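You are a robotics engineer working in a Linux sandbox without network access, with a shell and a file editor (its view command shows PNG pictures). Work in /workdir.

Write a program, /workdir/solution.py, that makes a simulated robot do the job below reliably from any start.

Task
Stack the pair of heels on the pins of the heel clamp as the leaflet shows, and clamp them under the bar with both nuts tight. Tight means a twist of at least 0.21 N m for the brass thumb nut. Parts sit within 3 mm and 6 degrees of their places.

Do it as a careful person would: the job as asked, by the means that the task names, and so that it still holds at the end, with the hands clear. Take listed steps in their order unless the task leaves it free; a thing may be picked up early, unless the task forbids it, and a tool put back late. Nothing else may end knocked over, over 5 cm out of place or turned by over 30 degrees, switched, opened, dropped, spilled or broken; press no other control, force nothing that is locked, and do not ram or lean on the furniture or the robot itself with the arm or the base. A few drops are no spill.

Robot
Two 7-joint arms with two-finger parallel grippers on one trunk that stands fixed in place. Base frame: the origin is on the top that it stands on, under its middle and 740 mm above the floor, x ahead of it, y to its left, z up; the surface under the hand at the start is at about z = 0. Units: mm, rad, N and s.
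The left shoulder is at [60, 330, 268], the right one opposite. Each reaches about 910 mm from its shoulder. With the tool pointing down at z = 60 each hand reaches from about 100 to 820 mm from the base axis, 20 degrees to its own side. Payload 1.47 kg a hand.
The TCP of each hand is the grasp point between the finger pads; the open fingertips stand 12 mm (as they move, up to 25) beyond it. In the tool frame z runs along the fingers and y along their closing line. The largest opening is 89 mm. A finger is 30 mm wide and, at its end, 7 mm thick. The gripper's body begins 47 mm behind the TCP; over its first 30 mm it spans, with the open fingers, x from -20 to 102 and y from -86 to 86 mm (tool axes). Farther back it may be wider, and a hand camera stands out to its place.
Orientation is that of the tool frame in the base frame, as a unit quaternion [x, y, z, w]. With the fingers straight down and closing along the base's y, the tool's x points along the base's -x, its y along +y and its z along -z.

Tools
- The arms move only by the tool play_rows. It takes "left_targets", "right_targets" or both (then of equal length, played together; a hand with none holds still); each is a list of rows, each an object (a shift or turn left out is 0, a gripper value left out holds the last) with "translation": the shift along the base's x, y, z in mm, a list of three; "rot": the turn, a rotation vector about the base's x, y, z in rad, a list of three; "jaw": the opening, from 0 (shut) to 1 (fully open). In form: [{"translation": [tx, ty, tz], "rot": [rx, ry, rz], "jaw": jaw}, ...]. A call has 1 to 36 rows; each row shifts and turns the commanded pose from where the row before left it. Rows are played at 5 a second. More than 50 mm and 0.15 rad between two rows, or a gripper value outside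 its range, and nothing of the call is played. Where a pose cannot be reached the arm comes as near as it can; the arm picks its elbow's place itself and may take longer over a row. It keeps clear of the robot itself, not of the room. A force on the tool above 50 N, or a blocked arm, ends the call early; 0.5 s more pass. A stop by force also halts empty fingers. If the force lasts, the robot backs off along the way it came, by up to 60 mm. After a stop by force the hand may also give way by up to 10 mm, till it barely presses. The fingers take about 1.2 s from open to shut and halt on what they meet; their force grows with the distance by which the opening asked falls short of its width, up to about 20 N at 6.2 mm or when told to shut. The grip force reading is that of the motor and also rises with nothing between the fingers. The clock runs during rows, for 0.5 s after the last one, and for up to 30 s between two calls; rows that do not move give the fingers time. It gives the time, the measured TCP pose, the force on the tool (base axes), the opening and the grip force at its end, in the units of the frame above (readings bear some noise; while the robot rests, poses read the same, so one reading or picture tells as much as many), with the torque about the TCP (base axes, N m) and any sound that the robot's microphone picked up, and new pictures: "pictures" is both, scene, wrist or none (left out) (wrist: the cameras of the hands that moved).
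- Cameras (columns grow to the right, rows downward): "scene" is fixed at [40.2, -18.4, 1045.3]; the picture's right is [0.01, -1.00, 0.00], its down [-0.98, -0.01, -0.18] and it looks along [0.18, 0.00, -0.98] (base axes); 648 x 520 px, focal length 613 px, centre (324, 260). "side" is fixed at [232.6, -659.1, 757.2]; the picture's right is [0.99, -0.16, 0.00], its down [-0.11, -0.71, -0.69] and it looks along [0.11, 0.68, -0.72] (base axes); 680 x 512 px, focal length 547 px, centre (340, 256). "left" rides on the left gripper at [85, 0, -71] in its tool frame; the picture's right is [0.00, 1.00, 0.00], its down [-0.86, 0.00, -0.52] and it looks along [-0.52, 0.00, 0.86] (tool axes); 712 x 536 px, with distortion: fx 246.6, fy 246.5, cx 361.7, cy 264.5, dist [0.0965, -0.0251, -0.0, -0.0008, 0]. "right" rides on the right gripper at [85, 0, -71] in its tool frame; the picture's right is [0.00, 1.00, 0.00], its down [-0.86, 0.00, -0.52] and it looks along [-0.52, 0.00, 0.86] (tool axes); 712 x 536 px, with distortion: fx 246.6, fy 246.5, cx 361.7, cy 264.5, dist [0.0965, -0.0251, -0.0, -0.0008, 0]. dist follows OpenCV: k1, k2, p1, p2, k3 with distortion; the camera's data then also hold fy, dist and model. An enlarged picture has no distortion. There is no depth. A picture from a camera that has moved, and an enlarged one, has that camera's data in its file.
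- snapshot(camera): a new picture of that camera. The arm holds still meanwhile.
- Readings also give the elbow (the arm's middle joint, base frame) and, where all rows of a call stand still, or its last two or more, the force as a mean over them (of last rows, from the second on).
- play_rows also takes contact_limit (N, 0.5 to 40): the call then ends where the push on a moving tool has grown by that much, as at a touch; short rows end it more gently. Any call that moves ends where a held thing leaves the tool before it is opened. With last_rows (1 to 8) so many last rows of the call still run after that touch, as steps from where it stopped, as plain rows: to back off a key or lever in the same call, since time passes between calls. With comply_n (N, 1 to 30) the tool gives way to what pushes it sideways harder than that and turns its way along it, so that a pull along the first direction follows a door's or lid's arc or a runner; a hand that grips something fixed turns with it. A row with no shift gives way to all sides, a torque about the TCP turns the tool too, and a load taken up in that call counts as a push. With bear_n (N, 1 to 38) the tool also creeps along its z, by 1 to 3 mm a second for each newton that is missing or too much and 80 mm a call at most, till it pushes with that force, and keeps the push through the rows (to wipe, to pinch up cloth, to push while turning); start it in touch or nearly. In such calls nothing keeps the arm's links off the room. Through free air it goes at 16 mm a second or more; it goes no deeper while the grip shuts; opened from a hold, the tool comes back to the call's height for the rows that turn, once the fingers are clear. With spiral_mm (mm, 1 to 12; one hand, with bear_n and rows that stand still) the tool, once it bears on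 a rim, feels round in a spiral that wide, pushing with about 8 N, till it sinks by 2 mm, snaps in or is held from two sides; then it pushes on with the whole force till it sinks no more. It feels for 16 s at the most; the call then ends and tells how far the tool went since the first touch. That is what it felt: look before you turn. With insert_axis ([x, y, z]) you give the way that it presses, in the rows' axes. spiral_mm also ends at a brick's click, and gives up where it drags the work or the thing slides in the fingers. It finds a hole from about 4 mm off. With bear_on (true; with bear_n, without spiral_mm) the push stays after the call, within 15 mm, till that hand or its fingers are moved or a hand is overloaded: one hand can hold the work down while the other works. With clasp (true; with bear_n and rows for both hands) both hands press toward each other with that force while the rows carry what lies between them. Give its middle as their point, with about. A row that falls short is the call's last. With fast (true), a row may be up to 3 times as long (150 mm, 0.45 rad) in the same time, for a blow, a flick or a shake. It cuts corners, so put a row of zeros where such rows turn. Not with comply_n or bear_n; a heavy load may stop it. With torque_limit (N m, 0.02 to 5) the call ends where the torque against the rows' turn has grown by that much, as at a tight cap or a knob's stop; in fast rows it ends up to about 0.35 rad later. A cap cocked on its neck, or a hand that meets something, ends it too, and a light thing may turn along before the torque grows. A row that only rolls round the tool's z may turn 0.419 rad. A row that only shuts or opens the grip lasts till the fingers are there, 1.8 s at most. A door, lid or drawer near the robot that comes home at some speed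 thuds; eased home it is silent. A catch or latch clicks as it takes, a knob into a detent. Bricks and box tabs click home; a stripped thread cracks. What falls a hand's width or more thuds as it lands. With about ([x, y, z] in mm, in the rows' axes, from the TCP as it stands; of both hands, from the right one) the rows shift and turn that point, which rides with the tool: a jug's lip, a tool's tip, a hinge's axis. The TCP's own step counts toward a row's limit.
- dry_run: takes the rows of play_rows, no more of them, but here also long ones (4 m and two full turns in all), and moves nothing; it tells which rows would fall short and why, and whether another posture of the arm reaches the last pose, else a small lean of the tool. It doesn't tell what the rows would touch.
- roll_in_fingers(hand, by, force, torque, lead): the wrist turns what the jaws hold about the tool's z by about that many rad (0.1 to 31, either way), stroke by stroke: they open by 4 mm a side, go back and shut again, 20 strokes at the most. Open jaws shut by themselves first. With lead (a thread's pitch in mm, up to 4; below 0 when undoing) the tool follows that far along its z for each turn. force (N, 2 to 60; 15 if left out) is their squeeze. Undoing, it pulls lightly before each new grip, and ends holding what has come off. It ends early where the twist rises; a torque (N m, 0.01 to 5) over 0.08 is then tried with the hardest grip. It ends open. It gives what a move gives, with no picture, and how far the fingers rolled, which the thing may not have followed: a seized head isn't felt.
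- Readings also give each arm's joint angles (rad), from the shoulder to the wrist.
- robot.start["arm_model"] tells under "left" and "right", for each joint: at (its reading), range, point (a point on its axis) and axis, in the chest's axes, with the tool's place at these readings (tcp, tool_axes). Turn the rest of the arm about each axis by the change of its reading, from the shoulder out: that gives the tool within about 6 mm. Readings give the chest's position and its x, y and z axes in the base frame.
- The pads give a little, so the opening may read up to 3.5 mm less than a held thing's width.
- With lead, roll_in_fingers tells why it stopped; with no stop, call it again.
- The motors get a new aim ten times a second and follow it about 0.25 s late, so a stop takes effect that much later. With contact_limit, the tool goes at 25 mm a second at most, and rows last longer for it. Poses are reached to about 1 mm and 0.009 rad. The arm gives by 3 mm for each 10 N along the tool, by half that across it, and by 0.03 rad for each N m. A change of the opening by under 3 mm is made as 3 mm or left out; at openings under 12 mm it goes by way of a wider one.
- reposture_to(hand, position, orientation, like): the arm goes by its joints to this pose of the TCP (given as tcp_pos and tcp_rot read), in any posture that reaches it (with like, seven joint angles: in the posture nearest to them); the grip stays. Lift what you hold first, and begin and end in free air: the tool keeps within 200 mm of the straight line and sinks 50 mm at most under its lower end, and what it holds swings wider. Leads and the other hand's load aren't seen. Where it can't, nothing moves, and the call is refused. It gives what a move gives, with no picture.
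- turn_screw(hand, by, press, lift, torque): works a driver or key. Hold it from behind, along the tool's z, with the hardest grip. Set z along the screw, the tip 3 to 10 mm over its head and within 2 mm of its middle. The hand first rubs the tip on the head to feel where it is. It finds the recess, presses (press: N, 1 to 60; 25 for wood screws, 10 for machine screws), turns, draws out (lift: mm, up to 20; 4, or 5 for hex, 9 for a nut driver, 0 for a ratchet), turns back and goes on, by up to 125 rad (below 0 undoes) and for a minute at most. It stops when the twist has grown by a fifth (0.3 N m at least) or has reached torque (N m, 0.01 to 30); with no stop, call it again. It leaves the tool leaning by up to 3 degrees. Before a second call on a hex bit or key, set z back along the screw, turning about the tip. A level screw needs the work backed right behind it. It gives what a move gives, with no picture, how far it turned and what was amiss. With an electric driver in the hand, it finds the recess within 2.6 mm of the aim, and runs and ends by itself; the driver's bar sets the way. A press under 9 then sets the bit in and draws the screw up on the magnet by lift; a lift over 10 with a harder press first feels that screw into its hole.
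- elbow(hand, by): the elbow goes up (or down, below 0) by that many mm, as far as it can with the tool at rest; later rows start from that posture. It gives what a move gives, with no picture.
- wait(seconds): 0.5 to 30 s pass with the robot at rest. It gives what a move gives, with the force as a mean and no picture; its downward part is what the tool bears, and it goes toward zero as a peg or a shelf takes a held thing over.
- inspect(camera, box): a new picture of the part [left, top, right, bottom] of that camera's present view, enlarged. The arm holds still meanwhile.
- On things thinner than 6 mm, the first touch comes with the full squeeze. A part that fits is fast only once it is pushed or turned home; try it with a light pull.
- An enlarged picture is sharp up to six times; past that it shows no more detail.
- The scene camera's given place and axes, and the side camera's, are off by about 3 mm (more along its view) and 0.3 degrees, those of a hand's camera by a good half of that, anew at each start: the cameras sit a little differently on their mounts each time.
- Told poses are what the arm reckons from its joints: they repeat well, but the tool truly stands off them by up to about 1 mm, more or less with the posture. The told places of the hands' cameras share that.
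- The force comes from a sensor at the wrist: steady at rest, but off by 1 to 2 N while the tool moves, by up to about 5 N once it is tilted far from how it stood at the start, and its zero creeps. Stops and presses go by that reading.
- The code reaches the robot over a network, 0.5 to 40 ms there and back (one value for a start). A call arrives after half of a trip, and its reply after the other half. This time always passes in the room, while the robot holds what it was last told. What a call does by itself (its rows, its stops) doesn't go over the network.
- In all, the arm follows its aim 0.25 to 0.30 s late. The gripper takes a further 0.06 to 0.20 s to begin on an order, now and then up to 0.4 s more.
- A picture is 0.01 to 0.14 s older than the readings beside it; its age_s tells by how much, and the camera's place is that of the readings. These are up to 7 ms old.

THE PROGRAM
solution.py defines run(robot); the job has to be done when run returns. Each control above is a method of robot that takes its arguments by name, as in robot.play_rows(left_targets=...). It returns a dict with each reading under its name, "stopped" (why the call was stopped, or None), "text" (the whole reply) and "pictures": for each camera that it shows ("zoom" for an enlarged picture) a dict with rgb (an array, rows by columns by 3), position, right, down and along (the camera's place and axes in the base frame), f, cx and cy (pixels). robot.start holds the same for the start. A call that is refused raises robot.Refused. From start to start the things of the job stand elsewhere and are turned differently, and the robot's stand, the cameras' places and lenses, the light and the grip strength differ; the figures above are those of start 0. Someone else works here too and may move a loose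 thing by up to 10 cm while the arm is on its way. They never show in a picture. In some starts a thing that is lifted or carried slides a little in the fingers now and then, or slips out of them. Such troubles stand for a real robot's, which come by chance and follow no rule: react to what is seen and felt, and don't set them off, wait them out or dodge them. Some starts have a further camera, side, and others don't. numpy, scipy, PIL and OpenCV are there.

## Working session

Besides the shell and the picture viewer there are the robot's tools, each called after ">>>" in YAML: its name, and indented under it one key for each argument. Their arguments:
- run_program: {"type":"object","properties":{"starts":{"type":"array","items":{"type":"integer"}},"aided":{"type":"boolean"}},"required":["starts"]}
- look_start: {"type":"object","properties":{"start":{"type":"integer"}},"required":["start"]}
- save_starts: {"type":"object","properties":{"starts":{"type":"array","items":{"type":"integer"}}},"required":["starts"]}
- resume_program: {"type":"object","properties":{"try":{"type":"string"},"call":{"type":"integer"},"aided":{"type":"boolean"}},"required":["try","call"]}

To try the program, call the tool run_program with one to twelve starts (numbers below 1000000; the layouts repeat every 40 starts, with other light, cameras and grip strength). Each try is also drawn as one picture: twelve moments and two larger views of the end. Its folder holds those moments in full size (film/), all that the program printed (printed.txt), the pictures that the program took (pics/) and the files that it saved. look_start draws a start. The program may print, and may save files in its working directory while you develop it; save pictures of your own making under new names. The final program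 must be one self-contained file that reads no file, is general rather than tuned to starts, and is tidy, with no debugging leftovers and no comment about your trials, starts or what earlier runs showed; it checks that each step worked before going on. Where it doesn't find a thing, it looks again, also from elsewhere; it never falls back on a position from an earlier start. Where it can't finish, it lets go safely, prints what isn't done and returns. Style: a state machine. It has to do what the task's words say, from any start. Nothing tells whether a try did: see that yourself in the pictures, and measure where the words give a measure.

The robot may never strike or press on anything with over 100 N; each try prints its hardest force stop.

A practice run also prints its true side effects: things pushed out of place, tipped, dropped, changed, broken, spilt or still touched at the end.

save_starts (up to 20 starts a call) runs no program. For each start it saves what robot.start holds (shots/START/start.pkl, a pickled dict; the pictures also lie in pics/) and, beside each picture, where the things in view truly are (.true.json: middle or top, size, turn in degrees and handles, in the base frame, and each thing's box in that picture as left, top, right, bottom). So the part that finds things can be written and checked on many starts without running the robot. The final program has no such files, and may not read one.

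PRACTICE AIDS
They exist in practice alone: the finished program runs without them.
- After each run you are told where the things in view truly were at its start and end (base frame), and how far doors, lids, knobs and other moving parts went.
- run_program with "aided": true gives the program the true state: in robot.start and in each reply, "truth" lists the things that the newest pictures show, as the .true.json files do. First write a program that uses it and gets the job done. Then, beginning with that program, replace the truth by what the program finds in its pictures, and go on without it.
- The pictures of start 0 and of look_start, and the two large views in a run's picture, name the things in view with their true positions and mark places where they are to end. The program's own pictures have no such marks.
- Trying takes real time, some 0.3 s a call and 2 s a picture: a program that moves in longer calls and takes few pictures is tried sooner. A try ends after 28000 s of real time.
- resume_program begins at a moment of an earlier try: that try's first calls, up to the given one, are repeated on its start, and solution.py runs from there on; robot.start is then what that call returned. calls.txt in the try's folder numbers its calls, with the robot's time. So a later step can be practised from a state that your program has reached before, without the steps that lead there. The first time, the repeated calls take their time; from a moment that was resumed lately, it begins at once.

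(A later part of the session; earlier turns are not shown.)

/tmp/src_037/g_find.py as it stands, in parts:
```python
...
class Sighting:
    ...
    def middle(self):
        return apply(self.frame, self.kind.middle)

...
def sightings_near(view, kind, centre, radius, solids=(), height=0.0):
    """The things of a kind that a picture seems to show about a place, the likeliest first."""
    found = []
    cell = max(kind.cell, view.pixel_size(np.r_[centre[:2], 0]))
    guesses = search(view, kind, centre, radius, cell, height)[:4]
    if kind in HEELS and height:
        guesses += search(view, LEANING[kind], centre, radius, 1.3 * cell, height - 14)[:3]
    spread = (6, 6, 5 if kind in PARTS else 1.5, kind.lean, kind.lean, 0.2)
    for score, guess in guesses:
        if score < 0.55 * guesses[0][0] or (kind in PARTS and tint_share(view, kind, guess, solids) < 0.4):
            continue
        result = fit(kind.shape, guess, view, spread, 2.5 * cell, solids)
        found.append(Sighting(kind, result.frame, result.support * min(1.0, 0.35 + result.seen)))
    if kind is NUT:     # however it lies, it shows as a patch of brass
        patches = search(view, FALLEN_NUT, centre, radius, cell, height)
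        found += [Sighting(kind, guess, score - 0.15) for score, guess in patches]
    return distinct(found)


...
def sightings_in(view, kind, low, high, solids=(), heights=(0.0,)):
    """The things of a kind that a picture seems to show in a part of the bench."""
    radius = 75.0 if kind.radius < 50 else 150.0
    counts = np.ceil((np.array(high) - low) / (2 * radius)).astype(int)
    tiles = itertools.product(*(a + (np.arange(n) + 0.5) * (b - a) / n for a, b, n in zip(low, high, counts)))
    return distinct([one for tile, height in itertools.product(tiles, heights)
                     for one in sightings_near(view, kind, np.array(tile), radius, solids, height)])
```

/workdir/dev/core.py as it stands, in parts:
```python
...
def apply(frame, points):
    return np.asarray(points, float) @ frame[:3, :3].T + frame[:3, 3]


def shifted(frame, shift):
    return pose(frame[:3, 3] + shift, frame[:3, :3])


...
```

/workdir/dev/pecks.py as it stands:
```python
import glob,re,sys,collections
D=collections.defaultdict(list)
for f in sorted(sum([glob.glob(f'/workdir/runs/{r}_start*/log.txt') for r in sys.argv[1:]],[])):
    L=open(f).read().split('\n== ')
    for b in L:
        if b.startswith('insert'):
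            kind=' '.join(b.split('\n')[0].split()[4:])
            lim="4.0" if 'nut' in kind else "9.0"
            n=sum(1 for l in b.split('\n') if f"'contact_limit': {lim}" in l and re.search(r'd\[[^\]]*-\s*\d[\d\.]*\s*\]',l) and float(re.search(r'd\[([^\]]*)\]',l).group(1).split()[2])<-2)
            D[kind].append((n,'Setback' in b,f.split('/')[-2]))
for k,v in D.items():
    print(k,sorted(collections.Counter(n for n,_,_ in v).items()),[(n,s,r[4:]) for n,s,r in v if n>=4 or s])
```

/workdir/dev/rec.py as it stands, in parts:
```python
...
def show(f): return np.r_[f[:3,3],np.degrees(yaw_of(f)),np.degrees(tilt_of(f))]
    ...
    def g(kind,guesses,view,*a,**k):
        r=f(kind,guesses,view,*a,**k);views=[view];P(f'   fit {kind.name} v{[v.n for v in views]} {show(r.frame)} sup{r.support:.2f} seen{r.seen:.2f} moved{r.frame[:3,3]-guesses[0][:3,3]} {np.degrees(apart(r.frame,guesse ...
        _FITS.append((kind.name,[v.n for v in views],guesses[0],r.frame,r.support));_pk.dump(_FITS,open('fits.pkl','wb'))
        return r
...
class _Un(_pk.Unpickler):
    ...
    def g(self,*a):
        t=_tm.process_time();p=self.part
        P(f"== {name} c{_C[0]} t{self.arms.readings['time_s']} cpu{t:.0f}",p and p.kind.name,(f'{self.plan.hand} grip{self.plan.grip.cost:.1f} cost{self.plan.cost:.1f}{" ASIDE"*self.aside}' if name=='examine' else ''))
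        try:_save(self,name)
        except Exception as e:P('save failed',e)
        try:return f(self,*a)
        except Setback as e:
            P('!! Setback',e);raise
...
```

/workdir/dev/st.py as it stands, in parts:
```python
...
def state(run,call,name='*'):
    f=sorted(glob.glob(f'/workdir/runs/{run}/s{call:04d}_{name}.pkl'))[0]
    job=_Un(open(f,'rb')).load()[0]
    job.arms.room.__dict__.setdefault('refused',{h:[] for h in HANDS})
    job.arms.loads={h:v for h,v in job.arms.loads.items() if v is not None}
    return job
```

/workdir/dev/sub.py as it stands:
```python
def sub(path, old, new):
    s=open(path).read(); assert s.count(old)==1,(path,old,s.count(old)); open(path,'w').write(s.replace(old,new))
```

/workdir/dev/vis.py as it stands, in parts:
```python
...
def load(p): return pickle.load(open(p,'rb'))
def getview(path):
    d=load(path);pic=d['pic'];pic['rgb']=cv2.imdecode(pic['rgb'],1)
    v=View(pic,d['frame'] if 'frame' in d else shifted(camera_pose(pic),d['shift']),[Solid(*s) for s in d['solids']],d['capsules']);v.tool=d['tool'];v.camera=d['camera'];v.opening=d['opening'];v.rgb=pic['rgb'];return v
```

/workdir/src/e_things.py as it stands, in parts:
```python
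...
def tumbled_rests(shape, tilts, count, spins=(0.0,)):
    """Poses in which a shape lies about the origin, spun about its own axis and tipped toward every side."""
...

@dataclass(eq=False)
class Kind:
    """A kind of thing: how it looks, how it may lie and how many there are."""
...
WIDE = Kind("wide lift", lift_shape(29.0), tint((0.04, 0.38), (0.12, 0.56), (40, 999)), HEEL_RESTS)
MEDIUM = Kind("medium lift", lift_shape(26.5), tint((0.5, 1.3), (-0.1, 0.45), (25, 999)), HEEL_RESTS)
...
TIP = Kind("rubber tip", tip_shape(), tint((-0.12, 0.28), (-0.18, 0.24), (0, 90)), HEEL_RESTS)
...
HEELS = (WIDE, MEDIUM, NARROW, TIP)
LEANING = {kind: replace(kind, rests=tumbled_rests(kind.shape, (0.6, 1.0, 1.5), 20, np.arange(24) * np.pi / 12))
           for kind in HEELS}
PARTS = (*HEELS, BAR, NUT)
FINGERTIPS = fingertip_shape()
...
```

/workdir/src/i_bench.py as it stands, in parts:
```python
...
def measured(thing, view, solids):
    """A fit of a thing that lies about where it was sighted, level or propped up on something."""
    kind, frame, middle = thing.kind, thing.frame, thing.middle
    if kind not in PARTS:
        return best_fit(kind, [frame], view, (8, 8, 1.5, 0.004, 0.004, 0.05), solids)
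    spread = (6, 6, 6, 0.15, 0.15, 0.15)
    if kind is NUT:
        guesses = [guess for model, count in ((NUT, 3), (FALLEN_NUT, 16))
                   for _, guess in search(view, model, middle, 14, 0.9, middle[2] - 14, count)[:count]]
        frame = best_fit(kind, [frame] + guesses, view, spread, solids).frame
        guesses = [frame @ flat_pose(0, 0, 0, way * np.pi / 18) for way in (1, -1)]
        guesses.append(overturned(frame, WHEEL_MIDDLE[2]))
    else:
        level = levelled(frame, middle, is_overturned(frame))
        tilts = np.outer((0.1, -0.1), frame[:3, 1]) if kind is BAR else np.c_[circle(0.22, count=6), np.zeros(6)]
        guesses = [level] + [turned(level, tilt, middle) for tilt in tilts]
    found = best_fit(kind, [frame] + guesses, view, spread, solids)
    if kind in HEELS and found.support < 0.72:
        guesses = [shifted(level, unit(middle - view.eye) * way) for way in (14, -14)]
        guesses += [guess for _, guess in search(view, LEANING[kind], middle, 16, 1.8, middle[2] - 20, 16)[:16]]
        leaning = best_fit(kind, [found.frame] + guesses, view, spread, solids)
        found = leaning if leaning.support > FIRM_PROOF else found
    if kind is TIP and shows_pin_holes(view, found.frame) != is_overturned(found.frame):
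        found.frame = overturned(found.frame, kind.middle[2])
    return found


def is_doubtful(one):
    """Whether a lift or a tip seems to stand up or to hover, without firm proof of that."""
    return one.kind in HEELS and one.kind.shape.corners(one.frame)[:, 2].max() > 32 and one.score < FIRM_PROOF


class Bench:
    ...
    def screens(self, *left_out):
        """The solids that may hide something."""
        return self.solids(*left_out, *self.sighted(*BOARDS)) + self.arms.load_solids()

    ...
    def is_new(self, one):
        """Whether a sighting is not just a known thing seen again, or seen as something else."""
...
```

View /workdir/view/a.png

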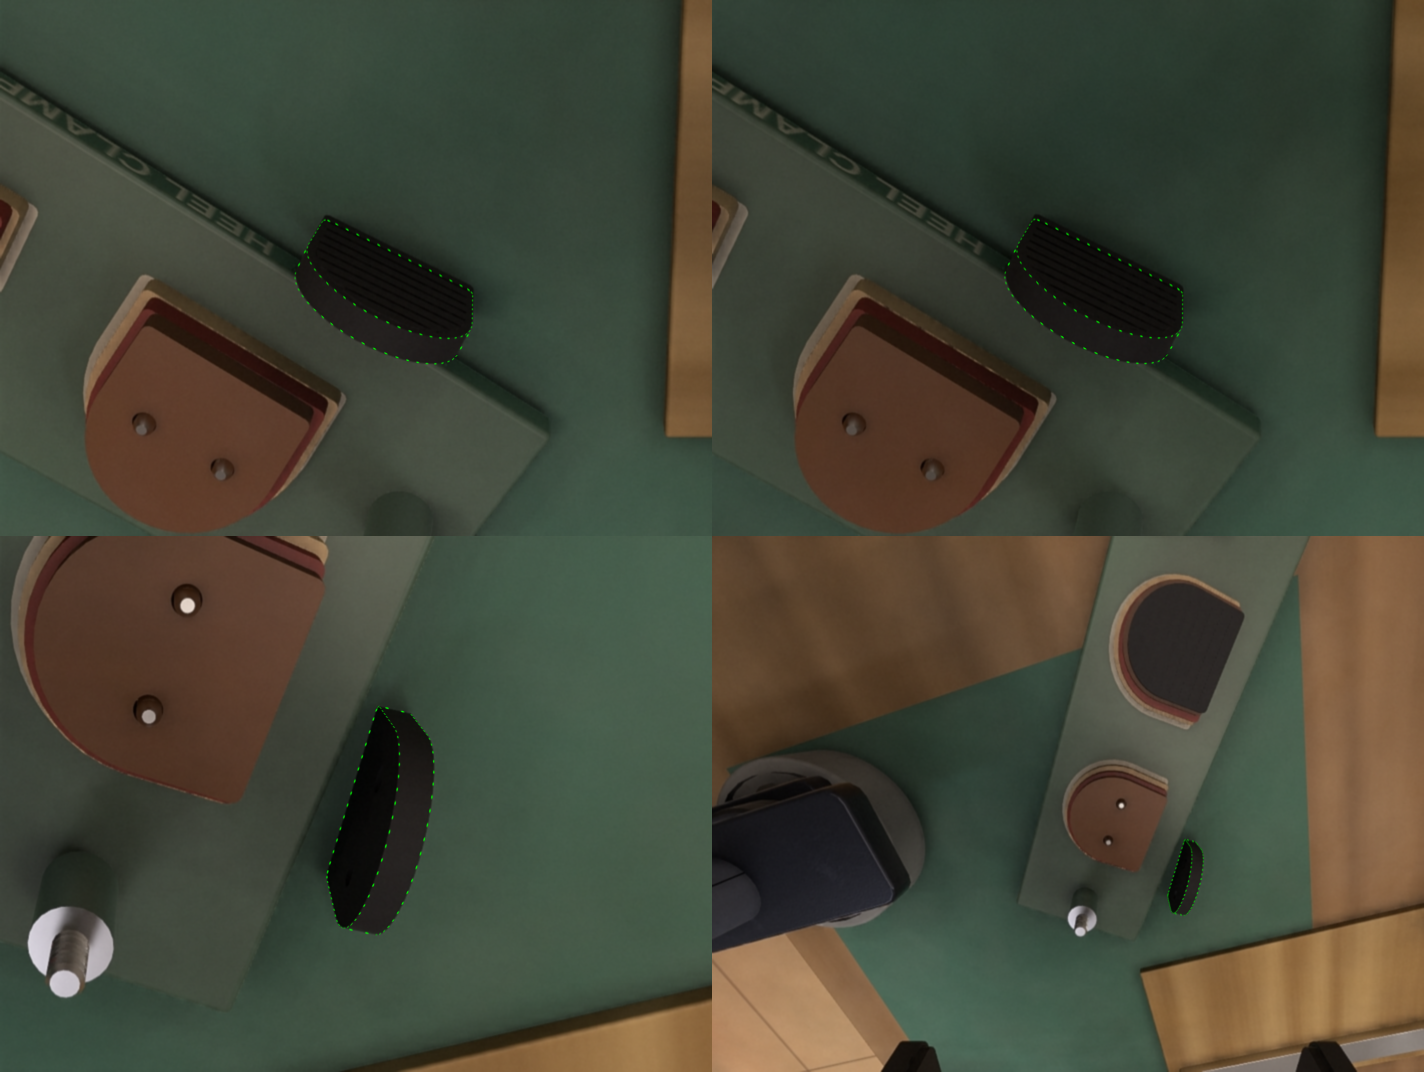

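```bash
cd /workdir/dev && python3 - <<'EOF'
from sub import sub
sub('../src/e_things.py','''LEANING = {kind: replace(kind, rests=tumbled_rests(kind.shape, (0.6, 1.0, 1.5), 20, np.arange(24) * np.pi / 12))
           for kind in HEELS}
''','''LEANING = {kind: replace(kind, rests=leaning_rests(kind)) for kind in HEELS}
''')
sub('../src/e_things.py','''@dataclass(eq=False)
class Kind:''','''def leaning_rests(kind):
    """Poses in which a lift or a tip leans on something or stands on a straight edge, its middle at the origin."""
    rests = tumbled_rests(kind.shape, (0.6, 1.0), 20, np.arange(24) * np.pi / 12)
    rests += tumbled_rests(kind.shape, (np.pi / 2,), 64, (0.0, np.pi / 2, np.pi))
    return [shifted(rest, -apply(rest, kind.middle)) for rest in rests]


@dataclass(eq=False)
class Kind:''')
sub('../src/g_find.py','1.3 * cell, height - 14)','1.3 * cell, height + 4)')
sub('../src/i_bench.py','16, 1.8, middle[2] - 20, 16)','16, 1.8, middle[2] - 3, 16)')
EOF
cd ..; ./build.sh dev/rec.py dev/p_drop.py; cd dev; cat > t64.py <<'EOF'
from st import *
def test(run,c,kind,views,place):
    J=state(run,c,'search');B=J.bench;scr=B.screens()
    for n in views:
        v=getview(f'/workdir/runs/{run}/v{n:03d}.pkl');t=time.time()
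        for s in sightings_in(v,kind,np.array(place)-75,np.array(place)+75,scr,(0.,22.,45.))[:4]:
            if s.score<.42 or not B.is_new(s):continue
            t=time.time();r=measured(s,v,scr);s2=Sighting(kind,r.frame,r.support);print(run,n,show(s.frame),f'{s.score:.2f}','->',show(r.frame),f'{r.support:.2f} {r.seen:.2f} {time.time()-t:.1f}s','ACCEPT' if r.support>.62 and B.is_new(s2) and not is_doubtful(s2) else '',flush=True)
if sys.argv[1]=='a':
    test('037_start382',257,TIP,(104,106,111,137,108),(220,-60))
    test('036_start350',96,MEDIUM,(47,49,50),(220,-60))
else:
    test('036_start344',288,TIP,(95,96,100,101),(330,50))
    J=state('037_start382',54,'search');B=J.bench;scr=B.screens();F=load('/workdir/runs/037_start382/fits.pkl')
    for f in F:
        n=f[1][0]
        if n<55 and f[0]=='wide lift' and f[4]<.72 and f is [g for g in F if g[1]==f[1]][0]:
            v=getview(f'/workdir/runs/037_start382/v{n:03d}.pkl');r=measured(Sighting(WIDE,f[2],0),v,scr);print(n,show(r.frame),f'{r.support:.2f} {r.seen:.2f}',is_doubtful(Sighting(WIDE,r.frame,r.support)),flush=True)
EOF
(timeout 500 python3 t64.py a > /tmp/a.txt 2>&1 &) ; timeout 500 python3 t64.py b; sleep 15; cat /tmp/a.txt
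```

```text
036_start344 95 [365.95  39.63  32.55 179.17  52.01] 0.86 -> [366.19  39.5   30.58 179.2   51.57] 0.90 1.00 0.8s ACCEPT
036_start344 96 [358.83  49.85  49.85 161.57  53.89] 0.71 -> [358.74  49.88  50.13 160.98  53.98] 0.66 1.00 2.6s 
036_start344 100 [371.07  38.07  25.45 178.1   64.69] 0.77 -> [370.99  38.22  26.69 177.42  65.32] 0.78 0.72 0.6s 
036_start344 101 [359.05  46.25  46.83  89.23  58.18] 0.55 -> [360.34  46.58  47.38  85.99  55.1 ] 0.63 1.00 2.5s 
9 [ 199.59 -241.8     8.55   -0.27    3.93] 0.20 0.64 False
32 [ 188.68 -260.94   31.14  -29.18   55.66] 0.11 1.00 True
34 [ 321.99 -127.79    7.69  -90.2     5.35] 0.40 0.82 False
36 [ 259.15 -282.5    38.96  -44.25   66.43] 0.65 0.92 True
37 [ 315.25 -283.34   37.14  -45.24   66.56] 0.44 0.96 True
38 [ 330.57 -278.86   45.84   88.07   66.31] 0.06 1.00 True
40 [ 399.31 -276.97    1.44   89.78    5.37] 0.48 0.68 False
42 [ 262.12 -279.     56.12 -158.33   70.72] 0.45 0.94 True
43 [ 337.11 -137.79   50.38   -0.16    8.9 ] 0.38 0.70 True
44 [ 224.39 -185.58   47.2  -177.98   30.14] 0.30 1.00 True
46 [ 485.58 -218.47   39.19  117.81   59.35] 0.48 0.90 True
47 [ 504.13 -223.15   57.54  143.95   62.76] 0.69 0.81 True
48 [ 504.51 -223.1    56.29  146.14   63.13] 0.04 1.00 True
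50 [ 399.45 -179.42    6.31   89.8     1.02] 0.36 0.84 False
52 [ 584.21 -208.48   38.34  141.44   62.93] 0.45 0.79 True
037_start382 104 [207.66 -83.16  26.2   60.95  89.51] 0.83 -> [207.76 -83.08  26.66  60.65  89.54] 0.83 0.79 0.7s ACCEPT
037_start382 104 [172.12 -82.77  52.29  54.71   4.05] 0.46 -> [172.94 -82.11  55.74  54.61   5.84] 0.49 1.00 3.0s 
037_start382 106 [206.97 -81.84  25.15  61.68  89.75] 0.96 -> [207.04 -82.26  24.13  61.98  89.84] 0.96 1.00 0.2s ACCEPT
037_start382 106 [ 185.3    13.35   22.11 -124.68   29.9 ] 0.50 -> [ 185.4    13.27   22.28 -124.27   29.06] 0.51 0.89 2.6s 
037_start382 111 [206.11 -84.21  26.71  62.88  89.44] 0.79 -> [206.02 -84.46  27.63  63.44  89.48] 0.79 0.77 0.5s 
037_start382 111 [163.32 -94.12  31.57 -34.55   3.86] 0.56 -> [163.65 -94.19  35.4  -34.65   6.37] 0.58 0.85 2.4s 
037_start382 111 [216.81  15.97  48.96  55.5    5.41] 0.54 -> [217.01  17.    47.21  55.91   8.56] 0.57 1.00 2.8s 
037_start382 111 [208.99 -23.72  28.08  54.52   5.51] 0.49 -> [208.88 -23.85  28.47  54.69   7.78] 0.50 0.75 2.3s 
037_start382 137 [ 214.26  -86.39   25.24 -117.9    89.82] 0.91 -> [ 213.95  -86.29   24.45 -117.89   89.91] 0.92 1.00 0.1s ACCEPT
037_start382 137 [177.5  -90.43  44.88 -39.19  31.04] 0.45 -> [176.95 -90.7   43.69 -37.51  28.41] 0.48 0.94 1.7s 
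037_start382 108 [206.65 -81.74  25.21  61.99  89.9 ] 0.92 -> [206.66 -81.78  25.11  62.02  89.91] 0.92 1.00 0.1s ACCEPT
036_start350 47 [219.93 -68.32  29.5  -90.92  38.39] 0.92 -> [220.04 -68.53  30.52 -91.04  39.13] 0.93 0.95 0.1s ACCEPT
036_start350 49 [ 217.54  -62.23   24.59 -125.13   57.61] 0.67 -> [218.45 -71.35  26.63 -90.33  38.93] 0.87 0.95 2.3s ACCEPT
036_start350 50 [217.99 -68.14  27.04 -90.58  37.93] 0.89 -> [218.51 -68.41  28.35 -90.6   38.22] 0.90 0.92 0.4s ACCEPT
```

```bash
cd /workdir; for s in 344 363 371 374 323; do echo "#### $s"; grep -v "^   c[0-9]" runs/037_start$s/log.txt | cut -c1-170 | grep -B4 -A1 "^!! Setback.*\(not where\|not lie\)"; done | head -150
```

```text
#### 344
== choose c309 t531.5 cpu161 rubber tip 
== examine c309 t531.5 cpu162 rubber tip left grip0.7 cost2.5 ASIDE
   fit rubber tip v[112] [275.78 103.71  16.07 173.13  37.48] sup0.63 seen1.00 moved[ 1.23 -0.15 -0.51] 5.3
   fit rubber tip v[112] [275.64 103.59  15.77 173.27  35.95] sup0.65 seen0.94 moved[-0.14 -0.12 -0.3 ] 2.5
!! Setback the rubber tip does not lie as it seemed to
== recover c313 t538.0 cpu165 rubber tip 
--
   fit rubber tip v[113] [275.33 103.93  15.86 171.87  36.68] sup0.51 seen0.94 moved[-0.31  0.34  0.09] 2.1
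   fit rubber tip v[113] [275.24 102.07  13.86 173.45  32.46] sup0.65 seen0.89 moved[-0.08 -1.87 -2.  ] 4.5
   fit rubber tip v[114] [274.2  101.46   5.87 173.32   7.66] sup0.62 seen0.55 moved[-1.05 -0.61 -7.99] 40.0
   fit rubber tip v[114] [275.33 103.03  16.12 173.24  42.63] sup0.86 seen1.00 moved[ 1.13  1.57 10.25] 50.2
!! Setback the rubber tip does not lie as it seemed to
== recover c318 t547.7 cpu171 rubber tip 
== choose c319 t551.9 cpu172 rubber tip 
== examine c319 t551.9 cpu172 rubber tip left grip0.7 cost2.3 ASIDE
   fit rubber tip v[115] [275.34 103.23  14.25 173.47  25.81] sup0.67 seen0.81 moved[ 0.01  0.2  -1.87] 17.0
   fit rubber tip v[115] [275.29 103.33  14.82 173.55  27.67] sup0.65 seen0.84 moved[-0.04  0.09  0.57] 1.9
!! Setback the rubber tip does not lie as it seemed to
== recover c322 t554.6 cpu176 rubber tip 
== choose c322 t554.6 cpu176 rubber tip 
== examine c322 t554.6 cpu177 rubber tip left grip0.7 cost1.6 ASIDE
   fit rubber tip v[116] [275.29 103.11  14.2  173.35  28.83] sup0.47 seen0.90 moved[ 0.   -0.22 -0.62] 2.6
   fit rubber tip v[116] [275.26 101.97  14.43 173.46  33.1 ] sup0.58 seen0.90 moved[-0.03 -1.14  0.23] 4.3
!! Setback the rubber tip is not where it was
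== recover c325 t561.1 cpu179 rubber tip 
#### 363
== choose c113 t189.5 cpu94 wide lift 
== examine c113 t189.5 cpu95 wide lift right grip0.0 cost1.0 ASIDE
   fit wide lift v[52] [ 308.22 -432.28   33.59   88.47   20.77] sup0.10 seen0.94 moved[-1.42 -3.18 -9.62] 33.2
   fit wide lift v[52] [ 297.59 -447.32   51.35  -34.77   61.39] sup0.43 seen0.93 moved[-10.64 -15.04  17.75] 138.4
!! Setback the wide lift is not where it was
== recover c116 t211.4 cpu98 wide lift 
--
== choose c437 t748.1 cpu170 thumb nut 
== examine c437 t748.1 cpu172 thumb nut right grip0.0 cost1.7
   fit thumb nut v[142] [ 328.15 -582.54    8.24   -4.12    0.33] sup0.86 seen1.00 moved[ 3.11 -0.05 -1.4 ] 11.7
   fit thumb nut v[142] [ 328.16 -582.55    8.25   -4.11    0.31] sup0.86 seen1.00 moved[ 0.01 -0.01  0.01] 0.0
!! Setback the thumb nut does not lie as it seemed to
== recover c441 t757.1 cpu175 thumb nut 
#### 371
== choose c259 t418.8 cpu125 rubber tip 
== choose c259 t418.8 cpu125 rubber tip 
== examine c259 t418.8 cpu126 bar right grip0.0 cost0.8
   fit bar v[97] [ 205.18 -553.64    7.19   16.57    5.23] sup0.90 seen0.99 moved[-3.35 -0.33 -6.89] 4.7
!! Setback the bar does not lie as it seemed to
== recover c262 t424.0 cpu126 bar 
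--
== choose c377 t670.1 cpu148 thumb nut 
== examine c377 t670.1 cpu152 thumb nut right grip1.2 cost2.4
   fit thumb nut v[123] [ 388.2  -488.72    8.83    0.72    0.47] sup0.88 seen1.00 moved[ 2.66 -3.72 -0.88] 12.6
   fit thumb nut v[123] [ 388.19 -488.72    8.84    0.72    0.49] sup0.88 seen1.00 moved[-0.   -0.01  0.  ] 0.0
!! Setback the thumb nut does not lie as it seemed to
== recover c380 t679.5 cpu155 thumb nut 
--
   fit thumb nut v[124] [ 387.99 -488.39    8.6     0.94    0.11] sup0.87 seen1.00 moved[-0.2   0.33 -0.24] 0.5
   fit thumb nut v[124] [ 387.99 -488.39    8.59    0.94    0.11] sup0.87 seen1.00 moved[-0.  0. -0.] 0.0
   fit thumb nut v[125] [ 387.54 -486.43    7.8     3.55    6.05] sup0.10 seen1.00 moved[-0.45  1.96 -0.79] 6.5
   fit thumb nut v[125] [ 387.9  -486.47    9.61    4.09    9.02] sup0.13 seen1.00 moved[ 0.37 -0.05  1.8 ] 3.4
!! Setback the thumb nut is not where it was
== recover c385 t695.8 cpu166 thumb nut 
#### 374
== choose c240 t383.0 cpu95 rubber tip 
== examine c240 t383.0 cpu105 rubber tip left grip6.0 cost9.7 ASIDE
   fit rubber tip v[86] [ 159.02 -303.26   -0.39 -166.09   12.73] sup0.45 seen0.94 moved[-0.86 -1.57 -0.47] 13.0
   fit rubber tip v[86] [ 160.56 -308.35   -0.02 -166.09   11.77] sup0.74 seen0.94 moved[ 1.54 -5.09  0.37] 5.6
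!! Setback the rubber tip does not lie as it seemed to
== recover c245 t402.0 cpu108 rubber tip 
== choose c245 t402.0 cpu108 rubber tip 
== examine c245 t402.0 cpu120 rubber tip right grip2.0 cost2.6 ASIDE
   fit rubber tip v[87] [ 160.77 -307.42    0.14 -166.56    0.18] sup0.91 seen1.00 moved[0.22 0.93 0.16] 12.0
!! Setback the rubber tip does not lie as it seemed to
== recover c251 t426.5 cpu120 rubber tip 
#### 323
== choose c290 t437.1 cpu106 bar 
== examine c290 t437.1 cpu106 bar right grip0.0 cost1.0
   fit bar v[103] [ 276.97 -253.08   59.31   88.41    5.75] sup0.81 seen0.99 moved[ 2.06 -1.38  1.1 ] 4.3
   fit bar v[104] [ 276.5  -258.16   56.19   88.38    6.92] sup0.92 seen1.00 moved[-0.47 -5.07 -3.12] 1.3
!! Setback the bar does not lie as it seemed to
== recover c297 t449.9 cpu107 bar 
--
== choose c318 t471.7 cpu110 bar 
== examine c318 t471.7 cpu110 thumb nut right grip0.0 cost0.5
   fit thumb nut v[112] [ 328.13 -582.91    9.09   25.54    0.07] sup0.90 seen1.00 moved[1.54 1.23 0.28] 5.9
   fit thumb nut v[112] [ 328.13 -582.91    9.09   25.54    0.07] sup0.90 seen1.00 moved[0. 0. 0.] 0.0
!! Setback the thumb nut does not lie as it seemed to
== recover c321 t476.7 cpu111 thumb nut 
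--
== choose c461 t759.5 cpu137 thumb nut 
== examine c461 t759.5 cpu139 thumb nut right grip0.0 cost0.8
   fit thumb nut v[136] [ 346.83 -535.57    9.     -0.21    0.44] sup0.86 seen1.00 moved[ 1.64 -2.15 -0.38] 9.7
   fit thumb nut v[136] [ 346.8  -535.54    8.94   -0.19    0.45] sup0.86 seen1.00 moved[-0.03  0.03 -0.06] 0.0
!! Setback the thumb nut does not lie as it seemed to
== recover c464 t764.4 cpu142 thumb nut 
```

```bash
cd /workdir; python3 dev/pecks.py 037_start323 037_start344 037_start350 037_start363 037_start371 037_start374 037_start379 2>&1 | tail -30; grep -h "refused\|dry" runs/037_start*/log.txt | cut -c1-220 | sort | uniq -c | sort -rn | head; grep -h "ASIDE" runs/037_start3[2-7]*/log.txt | cut -c1-120
```

```text
     11    refused reposture_to was refused: it found no way there; nothing moved
== examine c205 t304.3 cpu93 rubber tip left grip4.0 cost6.8 ASIDE
== examine c156 t293.0 cpu123 medium lift right grip3.0 cost4.4 ASIDE
== examine c309 t531.5 cpu162 rubber tip left grip0.7 cost2.5 ASIDE
== examine c313 t538.0 cpu165 rubber tip left grip0.7 cost1.6 ASIDE
== examine c319 t551.9 cpu172 rubber tip left grip0.7 cost2.3 ASIDE
== examine c322 t554.6 cpu177 rubber tip left grip0.7 cost1.6 ASIDE
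== examine c328 t567.6 cpu185 rubber tip left grip0.7 cost2.7 ASIDE
== examine c113 t189.5 cpu95 wide lift right grip0.0 cost1.0 ASIDE
== examine c218 t349.5 cpu117 rubber tip right grip6.7 cost9.8 ASIDE
== examine c177 t273.1 cpu83 narrow lift left grip1.0 cost1.7 ASIDE
== examine c240 t383.0 cpu105 rubber tip left grip6.0 cost9.7 ASIDE
== examine c245 t402.0 cpu120 rubber tip right grip2.0 cost2.6 ASIDE
== examine c251 t426.5 cpu130 rubber tip left grip6.0 cost9.7 ASIDE
== examine c280 t433.4 cpu149 rubber tip left grip0.0 cost0.0 ASIDE
== examine c295 t480.0 cpu168 rubber tip left grip0.0 cost0.0 ASIDE
== examine c310 t516.9 cpu180 rubber tip left grip4.5 cost7.0 ASIDE
== examine c470 t834.4 cpu229 thumb nut right grip1.2 cost5.9 ASIDE
```

```bash
cd /workdir; grep -c "refused" runs/037_start*/log.txt; awk '/== examine c251/{f=1} /== carry c32/{f=0} f' runs/037_start374/log.txt | cut -c1-210 | head -120
```

```text
runs/037_start323/log.txt:0
runs/037_start344/log.txt:1
runs/037_start350/log.txt:1
runs/037_start363/log.txt:0
runs/037_start371/log.txt:1
runs/037_start374/log.txt:6
runs/037_start379/log.txt:2
runs/037_start382/log.txt:0
== examine c251 t426.5 cpu130 rubber tip left grip6.0 cost9.7 ASIDE
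   c252 t438.6 repo r   -> [368.1, -344.9, 474.9] F[1.3, 1.5, 1.6] T[-0.18, 0.08, 0.1] o0.0 g22.9 
   c253 t440.8 repo l   -> [387.4, 35.8, 408.7] F[0.6, 0.3, -0.4] T[-0.02, 0.12, 0.05] o61.6 g0.0 
   c254 t443.5 repo l   -> [240.0, -288.1, 116.8] F[0.6, 0.1, -0.8] T[-0.01, 0.17, 0.01] o61.6 g0.0 
   c255 t444.3 play l n1 d[0. 0. 0.] r[0. 0. 0.] jaw62  -> [239.8, -288.1, 116.7] F[0.6, 0.1, -0.8] T[-0.01, 0.17, 0.02] o61.6 g0.0 
   fit rubber tip v[88] [ 160.99 -307.82    0.92 -166.66    0.49] sup0.86 seen1.00 moved[ 0.22 -0.4   0.78] 0.6
   c257 t447.1 play l n4 d[-43.45 -10.87 -62.73] r[-0.8  0.3 -0.4]  -> [195.8, -299.7, 52.8] F[0.6, 0.1, -0.5] T[0.0, 0.14, 0.01] o61.6 g0.0 
   fit rubber tip v[89] [ 160.97 -307.88    1.08 -166.62    1.79] sup0.86 seen0.94 moved[-0.03 -0.06  0.16] 1.3
== grasp c258 t447.1 cpu131 rubber tip 
   c259 t448.8 play l n1 d[-1.97  0.07 -3.33] r[-0.9  1.   0. ]  -> [194.1, -299.6, 49.7] F[0.6, 0.3, -0.3] T[-0.01, 0.14, 0.04] o61.6 g0.1 
   c260 t451.8 play l n12 d[-24.19  -6.21 -23.07] r[0. 0. 0.] {'contact_limit': 5.0} -> [169.9, -304.8, 27.0] F[0.7, 0.3, -0.5] T[-0.01, 0.15, 0.02] o61.6 g0.0 
   c261 t453.4 play l n1 d[0. 0. 0.] r[0. 0. 0.] jaw0  -> [170.5, -305.5, 28.4] F[2.0, 0.9, 2.2] T[0.01, 0.12, 0.02] o46.1 g26.1 
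   c262 t454.3 play l n1 d[ 0.  0. 10.] r[0. 0. 0.]  -> [170.3, -305.3, 36.8] F[0.8, 0.3, -0.6] T[-0.03, 0.15, 0.04] o46.1 g25.6 
   c263 t457.8 play l n11 d[90.08 23.13 85.92] r[0. 0. 0.]  -> [259.0, -282.0, 122.6] F[0.4, 0.2, -0.7] T[-0.01, 0.13, 0.03] o46.1 g26.1 
== carry c263 t457.8 cpu131 rubber tip 
   c264 t460.8 repo l   -> [309.2, 12.3, 123.1] F[0.8, 0.2, -0.7] T[-0.02, 0.15, 0.02] o46.1 g26.4 
== set_down c264 t460.8 cpu133 rubber tip 
   fit assembly v[90] [ 300.46   10.     94.7  -166.28    1.9 ] sup0.96 seen0.84 moved[ 0.1  -0.04 -1.56] 1.88
   fit assembly v[90] [ 300.46   10.     94.7  -166.28    1.88] sup0.96 seen0.84 moved[ 0.1  -0.04 -1.56] 1.86
   fit assembly v[90] [ 300.48   10.02   94.71 -166.32    2.38] sup0.97 seen0.84 moved[0.02 0.02 0.02] 0.54
   fit rubber tip v[90] [ 300.48   10.02   94.71 -166.32    2.38] sup0.97 seen0.84 moved[ 0.13 -0.02 -1.55] 2.4
   c266 t464.4 play l n14 d[ -0.29  -0.18 -68.27] r[ 0.2  0.1 -0.2] {'contact_limit': 6.0} -> [308.4, 11.3, 54.0] F[0.6, 0.1, -0.7] T[-0.01, 0.14, 0.02] o46.1 g26.4 
   c267 t466.9 play l n9 d[  0.   0. -21.] r[ 0.  0. -0.] {'contact_limit': 4.0} -> [308.9, 11.6, 37.3] F[1.0, 0.2, -0.3] T[-0.04, 0.17, 0.04] o46.1 g26.2 stopped in row 9 (left hand): the force on the tool cha
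   c268 t467.8 play l n1 d[0. 0. 0.] r[0. 0. 0.] jaw56  -> [308.9, 11.6, 37.3] F[0.7, 0.4, -0.6] T[-0.03, 0.17, 0.04] o56.5 g0.0 
   c269 t469.8 play l n7 d[ 0.    0.   81.26] r[0. 0. 0.]  -> [308.2, 12.1, 118.5] F[0.7, 0.2, -0.6] T[-0.02, 0.16, 0.02] o56.5 g0.1 
== check c269 t469.8 cpu133 rubber tip 
   fit rubber tip v[91] [ 299.93    8.77    8.66 -166.75    0.58] sup0.98 seen1.00 moved[-0.08 -0.75 -0.23] 0.7
== choose c270 t469.8 cpu133 rubber tip 
== examine c270 t469.8 cpu133 rubber tip left grip0.0 cost0.3
   c271 t471.6 repo l   -> [270.8, 20.2, 119.1] F[0.3, 0.2, -0.6] T[-0.01, 0.1, 0.03] o56.5 g0.1 
   c272 t472.9 repo l   -> [299.1, 9.5, 133.0] F[0.3, 0.2, -0.6] T[-0.04, 0.04, 0.0] o56.5 g0.0 
   c273 t473.9 play l n1 d[0. 0. 0.] r[0. 0. 0.] jaw62  -> [299.0, 9.6, 132.9] F[0.2, 0.3, -0.6] T[-0.05, 0.03, 0.0] o62.3 g0.0 
   fit rubber tip v[92] [ 299.9     9.54    8.5  -166.87    0.05] sup0.94 seen1.00 moved[-0.03  0.76 -0.16] 0.6
   c275 t475.4 play l n3 d[  0.85   0.02 -62.08] r[ 0.7  0.4 -0.1]  -> [300.0, 9.4, 71.1] F[0.3, 0.3, -0.4] T[-0.05, 0.04, 0.01] o62.3 g0.0 
   fit rubber tip v[93] [ 300.24    9.73    8.61 -166.89    0.2 ] sup0.94 seen1.00 moved[0.34 0.19 0.11] 0.2
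== grasp c276 t475.4 cpu134 rubber tip 
   c277 t476.4 play l n1 d[ 0.12  0.31 -3.89] r[-0.1 -0.2 -0. ]  -> [299.8, 10.1, 67.1] F[0.3, 0.1, -0.5] T[-0.03, 0.06, 0.01] o62.3 g0.1 
   c278 t479.4 play l n12 d[  0.1   -0.06 -34.  ] r[0. 0. 0.] {'contact_limit': 5.0} -> [299.9, 9.8, 33.6] F[0.4, 0.2, -0.4] T[-0.03, 0.06, 0.0] o62.3 g0.1 
   c279 t481.3 play l n1 d[0. 0. 0.] r[0. 0. 0.] jaw0  -> [299.9, 9.7, 33.7] F[0.5, 0.4, 0.1] T[-0.04, 0.08, 0.0] o46.1 g25.8 
   c280 t482.0 play l n1 d[ 0.  0. 10.] r[0. 0. 0.]  -> [299.8, 10.3, 43.1] F[0.4, 0.1, -0.7] T[-0.01, 0.06, 0.01] o46.1 g25.5 
   c281 t484.0 play l n7 d[-0.23  0.14 77.5 ] r[0. 0. 0.]  -> [299.7, 9.9, 121.8] F[0.4, 0.1, -0.8] T[-0.01, 0.07, 0.0] o46.1 g25.9 
== carry c281 t484.0 cpu134 rubber tip 
   c282 t486.2 repo l   -> [160.9, -198.8, 120.6] F[0.6, 0.1, -0.7] T[-0.01, 0.09, 0.01] o46.1 g25.8 
== align c282 t486.2 cpu134 rubber tip 
   fit assembly v[94] [ 161.04 -198.91   95.01 -174.33    0.46] sup0.90 seen0.77 moved[ 0.14 -0.07 -1.17] 0.47
   fit assembly v[94] [ 161.05 -198.91   95.   -174.35    0.45] sup0.90 seen0.77 moved[ 0.14 -0.07 -1.18] 0.46
   fit assembly v[94] [ 161.06 -198.92   94.99 -174.36    0.44] sup0.90 seen0.77 moved[ 0.01 -0.   -0.02] 0.02
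   fit rubber tip v[94] [ 161.06 -198.92   94.99 -174.36    0.44] sup0.90 seen0.77 moved[ 0.16 -0.07 -1.2 ] 0.4
   fit assembly v[95] [ 203.31 -195.43    0.51 -174.59    0.05] sup0.78 seen0.62 moved[-0.05 -0.04  0.51] 0.27
   c285 t488.9 play l n4 d[ -1.77  -0.74 -47.7 ] r[ 0.1 -0.5 -0.2]  -> [157.8, -201.0, 73.0] F[0.5, 0.0, -0.6] T[0.0, 0.08, 0.01] o46.1 g26.2 
   fit assembly v[96] [ 158.15 -201.04   47.41 -174.55    0.11] sup0.75 seen0.77 moved[-0.01  0.01  0.02] 0.11
   fit assembly v[96] [ 158.15 -201.05   47.41 -174.55    0.13] sup0.74 seen0.77 moved[-0.01  0.01  0.02] 0.12
   fit assembly v[96] [ 158.16 -201.04   47.4  -174.56    0.13] sup0.75 seen0.77 moved[ 0.01  0.   -0.01] 0.02
   fit assembly v[96] [ 153.08 -201.82   49.68 -174.41    8.23] sup0.56 seen0.76 moved[ 1.88 -0.08  2.35] 8.20
   fit assembly v[96] [ 154.52 -202.03   47.95 -175.99   10.84] sup0.49 seen0.88 moved[ 1.45 -0.21 -1.73] 3.08
   fit assembly v[96] [ 162.53 -200.6    49.78 -174.39    4.61] sup0.25 seen0.76 moved[-2.6  -0.23  2.33] 4.57
   fit assembly v[96] [ 160.98 -200.42   52.23 -172.32    5.74] sup0.30 seen0.80 moved[-1.55  0.18  2.45] 2.73
   fit assembly v[96] [ 158.03 -201.05   47.55 -174.4     0.15] sup0.73 seen0.77 moved[1.27 0.14 0.03] 14.24
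   fit assembly v[96] [ 158.15 -201.04   47.41 -174.53    0.12] sup0.74 seen0.77 moved[ 0.12  0.01 -0.13] 0.23
   fit assembly v[96] [ 152.34 -201.86   47.3  -174.42    3.31] sup0.32 seen0.77 moved[ 2.56  0.02 -0.17] 11.43
   fit assembly v[96] [ 152.82 -201.85   46.77 -174.8     3.22] sup0.34 seen0.77 moved[ 0.47  0.01 -0.52] 1.04
   fit assembly v[96] [ 160.35 -200.74   48.91 -174.15   11.37] sup0.34 seen0.76 moved[-3.37 -0.23  1.34] 4.28
   fit assembly v[96] [ 161.04 -200.87   48.27 -173.8    11.37] sup0.28 seen0.92 moved[ 0.69 -0.13 -0.65] 0.62
   fit assembly v[96] [ 158.39 -201.12   45.13 -174.91   10.49] sup0.29 seen0.79 moved[-1.16 -0.2  -2.49] 3.97
   fit assembly v[96] [ 157.9  -201.28   45.6  -175.04    9.77] sup0.32 seen0.79 moved[-0.5  -0.16  0.47] 0.75
   fit assembly v[96] [ 151.5  -202.04   49.98 -174.64   14.54] sup0.37 seen0.80 moved[-1.09 -0.43  2.42] 0.59
   fit assembly v[96] [ 152.4  -202.47   48.81 -177.3    15.79] sup0.41 seen0.91 moved[ 0.89 -0.43 -1.17] 3.06
   fit assembly v[96] [ 167.26 -200.51   45.71 -175.45   14.95] sup0.23 seen0.80 moved[ 0.74 -0.27 -1.96] 1.17
   fit assembly v[96] [ 168.45 -200.53   44.78 -174.32   16.  ] sup0.19 seen0.94 moved[ 1.19 -0.02 -0.92] 1.70
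   fit rubber tip v[96] [ 158.15 -201.04   47.41 -174.53    0.12] sup0.74 seen0.77 moved[-0.01  0.02  0.02] 0.1
   fit assembly v[97] [ 203.4  -195.6     0.38 -174.74    0.03] sup0.77 seen0.71 moved[ 0.09 -0.17  0.38] 0.15
   c288 t490.7 play l n1 d[ 0.14 -0.06 -0.14] r[-0.   0.1 -0.1]  -> [157.9, -200.9, 73.0] F[0.5, -0.1, -0.7] T[0.01, 0.08, 0.0] o46.1 g25.8 
   fit assembly v[98] [ 158.36 -200.94   47.29 -174.51    0.32] sup0.74 seen0.77 moved[ 0.12  0.01 -0.13] 0.23
   fit assembly v[98] [ 158.37 -200.94   47.28 -174.52    0.34] sup0.74 seen0.77 moved[ 0.12  0.01 -0.13] 0.25
   fit assembly v[98] [ 158.37 -200.93   47.28 -174.52    0.33] sup0.74 seen0.77 moved[0. 0. 0.] 0.01
   fit assembly v[98] [ 153.21 -201.7    49.56 -174.44    8.78] sup0.55 seen0.79 moved[ 1.92 -0.06  2.2 ] 8.67
   fit assembly v[98] [ 153.33 -201.75   49.4  -174.51    9.09] sup0.54 seen0.79 moved[ 0.13 -0.06 -0.16] 0.32
   fit assembly v[98] [ 164.15 -200.     49.19 -173.28    6.48] sup0.23 seen0.75 moved[-1.06  0.24  1.72] 6.47
   fit assembly v[98] [ 163.7  -199.61   49.81 -173.23    6.18] sup0.27 seen0.78 moved[-0.45  0.39  0.62] 0.31
   fit assembly v[98] [ 158.26 -200.94   47.41 -174.39    0.18] sup0.73 seen0.77 moved[ 1.41  0.14 -0.13] 14.37
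   fit assembly v[98] [ 158.36 -200.94   47.29 -174.51    0.32] sup0.74 seen0.77 moved[ 0.11  0.   -0.12] 0.21
   fit assembly v[98] [ 152.84 -201.41   45.3  -174.26    5.3 ] sup0.37 seen0.80 moved[ 2.95  0.37 -2.19] 9.06
   fit assembly v[98] [ 153.09 -201.54   45.3  -174.58    4.73] sup0.37 seen0.80 moved[ 0.26 -0.13 -0.01] 1.13
   fit assembly v[98] [ 160.37 -200.65   49.03 -174.07   11.58] sup0.35 seen0.76 moved[-3.45 -0.26  1.43] 3.92
   fit assembly v[98] [ 159.74 -200.98   50.12 -173.52   12.81] sup0.34 seen0.88 moved[-0.63 -0.34  1.09] 1.43
   fit assembly v[98] [ 158.91 -200.95   44.76 -174.99   11.17] sup0.31 seen0.77 moved[-0.73 -0.15 -2.88] 3.44
   fit assembly v[98] [ 158.12 -201.15   45.46 -175.06   10.04] sup0.32 seen0.79 moved[-0.78 -0.2   0.7 ] 1.14
   fit assembly v[98] [ 153.96 -202.16   47.55 -176.57   17.13] sup0.37 seen0.91 moved[ 1.28 -0.66 -0.03] 3.60
   fit assembly v[98] [ 154.69 -201.96   47.76 -176.03   11.9 ] sup0.50 seen0.88 moved[0.74 0.2  0.21] 5.31
   fit assembly v[98] [ 166.84 -200.18   45.67 -175.86   14.04] sup0.27 seen0.80 moved[ 0.24 -0.07 -2.02] 2.34
   fit assembly v[98] [ 166.9  -200.08   45.58 -176.01   14.21] sup0.30 seen0.81 moved[ 0.06  0.1  -0.09] 0.23
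   fit rubber tip v[98] [ 158.36 -200.94   47.29 -174.51    0.32] sup0.74 seen0.77 moved[ 0.12  0.01 -0.13] 0.2
   fit assembly v[99] [ 203.48 -195.37    0.4  -174.62    0.04] sup0.77 seen0.71 moved[0.08 0.24 0.4 ] 0.12
   c291 t492.4 play l n1 d[0.06 0.14 0.14] r[0.  0.2 0.2]  -> [158.0, -200.9, 72.9] F[0.5, 0.1, -0.8] T[-0.01, 0.1, 0.01] o46.1 g25.3 
   fit assembly v[100] [ 158.1  -200.91   47.32 -174.39    0.4 ] sup0.76 seen0.77 moved[-0.11 -0.01  0.14] 0.17
   fit assembly v[100] [ 158.09 -200.91   47.32 -174.4     0.4 ] sup0.76 seen0.77 moved[-0.11 -0.01  0.14] 0.16
   fit assembly v[100] [ 158.09 -200.91   47.33 -174.38    0.42] sup0.76 seen0.77 moved[-0.01 -0.    0.01] 0.03
   fit assembly v[100] [ 154.04 -201.9    48.23 -176.32   10.43] sup0.49 seen0.86 moved[ 2.8  -0.3   1.03] 10.84
   fit assembly v[100] [ 154.51 -201.95   47.71 -175.79   11.58] sup0.50 seen0.88 moved[ 0.47 -0.05 -0.52] 1.27
   fit assembly v[100] [ 162.53 -200.13   45.58 -173.12    7.18] sup0.49 seen0.77 moved[-2.64  0.07 -1.59] 7.05
   fit assembly v[100] [ 162.14 -200.21   45.99 -173.03    7.65] sup0.50 seen0.76 moved[-0.39 -0.08  0.42] 0.49
   fit assembly v[100] [ 158.01 -200.91   47.41 -174.3     0.54] sup0.75 seen0.77 moved[1.24 0.13 0.11] 14.08
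   fit assembly v[100] [ 158.09 -200.91   47.33 -174.37    0.42] sup0.76 seen0.77 moved[ 0.08 -0.   -0.09] 0.14
   fit assembly v[100] [ 151.78 -201.45   43.45 -175.15   12.49] sup0.27 seen0.83 moved[ 1.98  0.29 -3.86] 2.93
   fit assembly v[100] [ 153.62 -201.49   41.52 -175.89    9.83] sup0.34 seen0.90 moved[ 1.84 -0.04 -1.94] 2.99
   fit assembly v[100] [ 160.85 -200.16   47.28 -174.39    8.5 ] sup0.45 seen0.80 moved[-2.89  0.19 -0.01] 6.13
   fit assembly v[100] [ 160.43 -200.02   47.69 -174.98    8.73] sup0.48 seen0.82 moved[-0.41  0.14  0.41] 0.72
   fit assembly v[100] [ 158.33 -200.95   45.99 -174.41    4.71] sup0.38 seen0.79 moved[-1.3  -0.19 -1.43] 9.41
   fit assembly v[100] [ 158.15 -200.91   47.26 -174.46    0.32] sup0.76 seen0.77 moved[-0.18  0.04  1.26] 5.01
   fit assembly v[100] [ 154.58 -201.93   47.64 -175.49   11.77] sup0.47 seen0.94 moved[ 1.91 -0.48  0.2 ] 2.79
   fit assembly v[100] [ 154.51 -201.95   47.72 -175.7    11.52] sup0.50 seen0.88 moved[-0.07 -0.02  0.08] 0.33
   fit assembly v[100] [ 166.94 -200.26   46.02 -175.53   14.32] sup0.24 seen0.80 moved[ 0.35 -0.2  -1.39] 1.07
   fit assembly v[100] [ 167.15 -200.14   45.59 -175.82   14.48] sup0.27 seen0.82 moved[ 0.21  0.11 -0.43] 0.64
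   fit rubber tip v[100] [ 158.15 -200.91   47.26 -174.46    0.32] sup0.76 seen0.77 moved[-0.06 -0.01  0.07] 0.1
   fit assembly v[101] [ 203.12 -195.46    0.32 -174.63    0.04] sup0.78 seen0.71 moved[-0.36 -0.09  0.32] 0.04
== insert c293 t492.4 cpu137 rubber tip 
   c294 t493.9 play l n1 d[-0.29 -0.12 -1.64] r[ 0.1 -0.  -0. ]  -> [158.2, -200.5, 71.5] F[0.4, 0.0, -0.6] T[-0.01, 0.07, 0.01] o46.1 g25.7 
   c295 t495.8 play l n6 d[ 0.   0.  -8.8] r[ 0.  0. -0.] {'contact_limit': 9.0} -> [158.3, -201.1, 68.0] F[0.3, 0.4, 0.2] T[0.0, 0.06, 0.01] o46.1 g25.7 stopped in row 6 (left hand): the force on the tool chan
   c296 t497.0 play l n3 d[0.   0.   3.26] r[0. 0. 0.] {'contact_limit': 12.0} -> [158.1, -200.7, 71.0] F[0.4, 0.2, -0.6] T[-0.02, 0.07, 0.0] o46.1 g25.6 
   fit assembly v[102] [ 158.2  -200.72   45.45 -174.34    0.46] sup0.80 seen0.77 moved[-0.1  -0.01  0.09] 0.28
```

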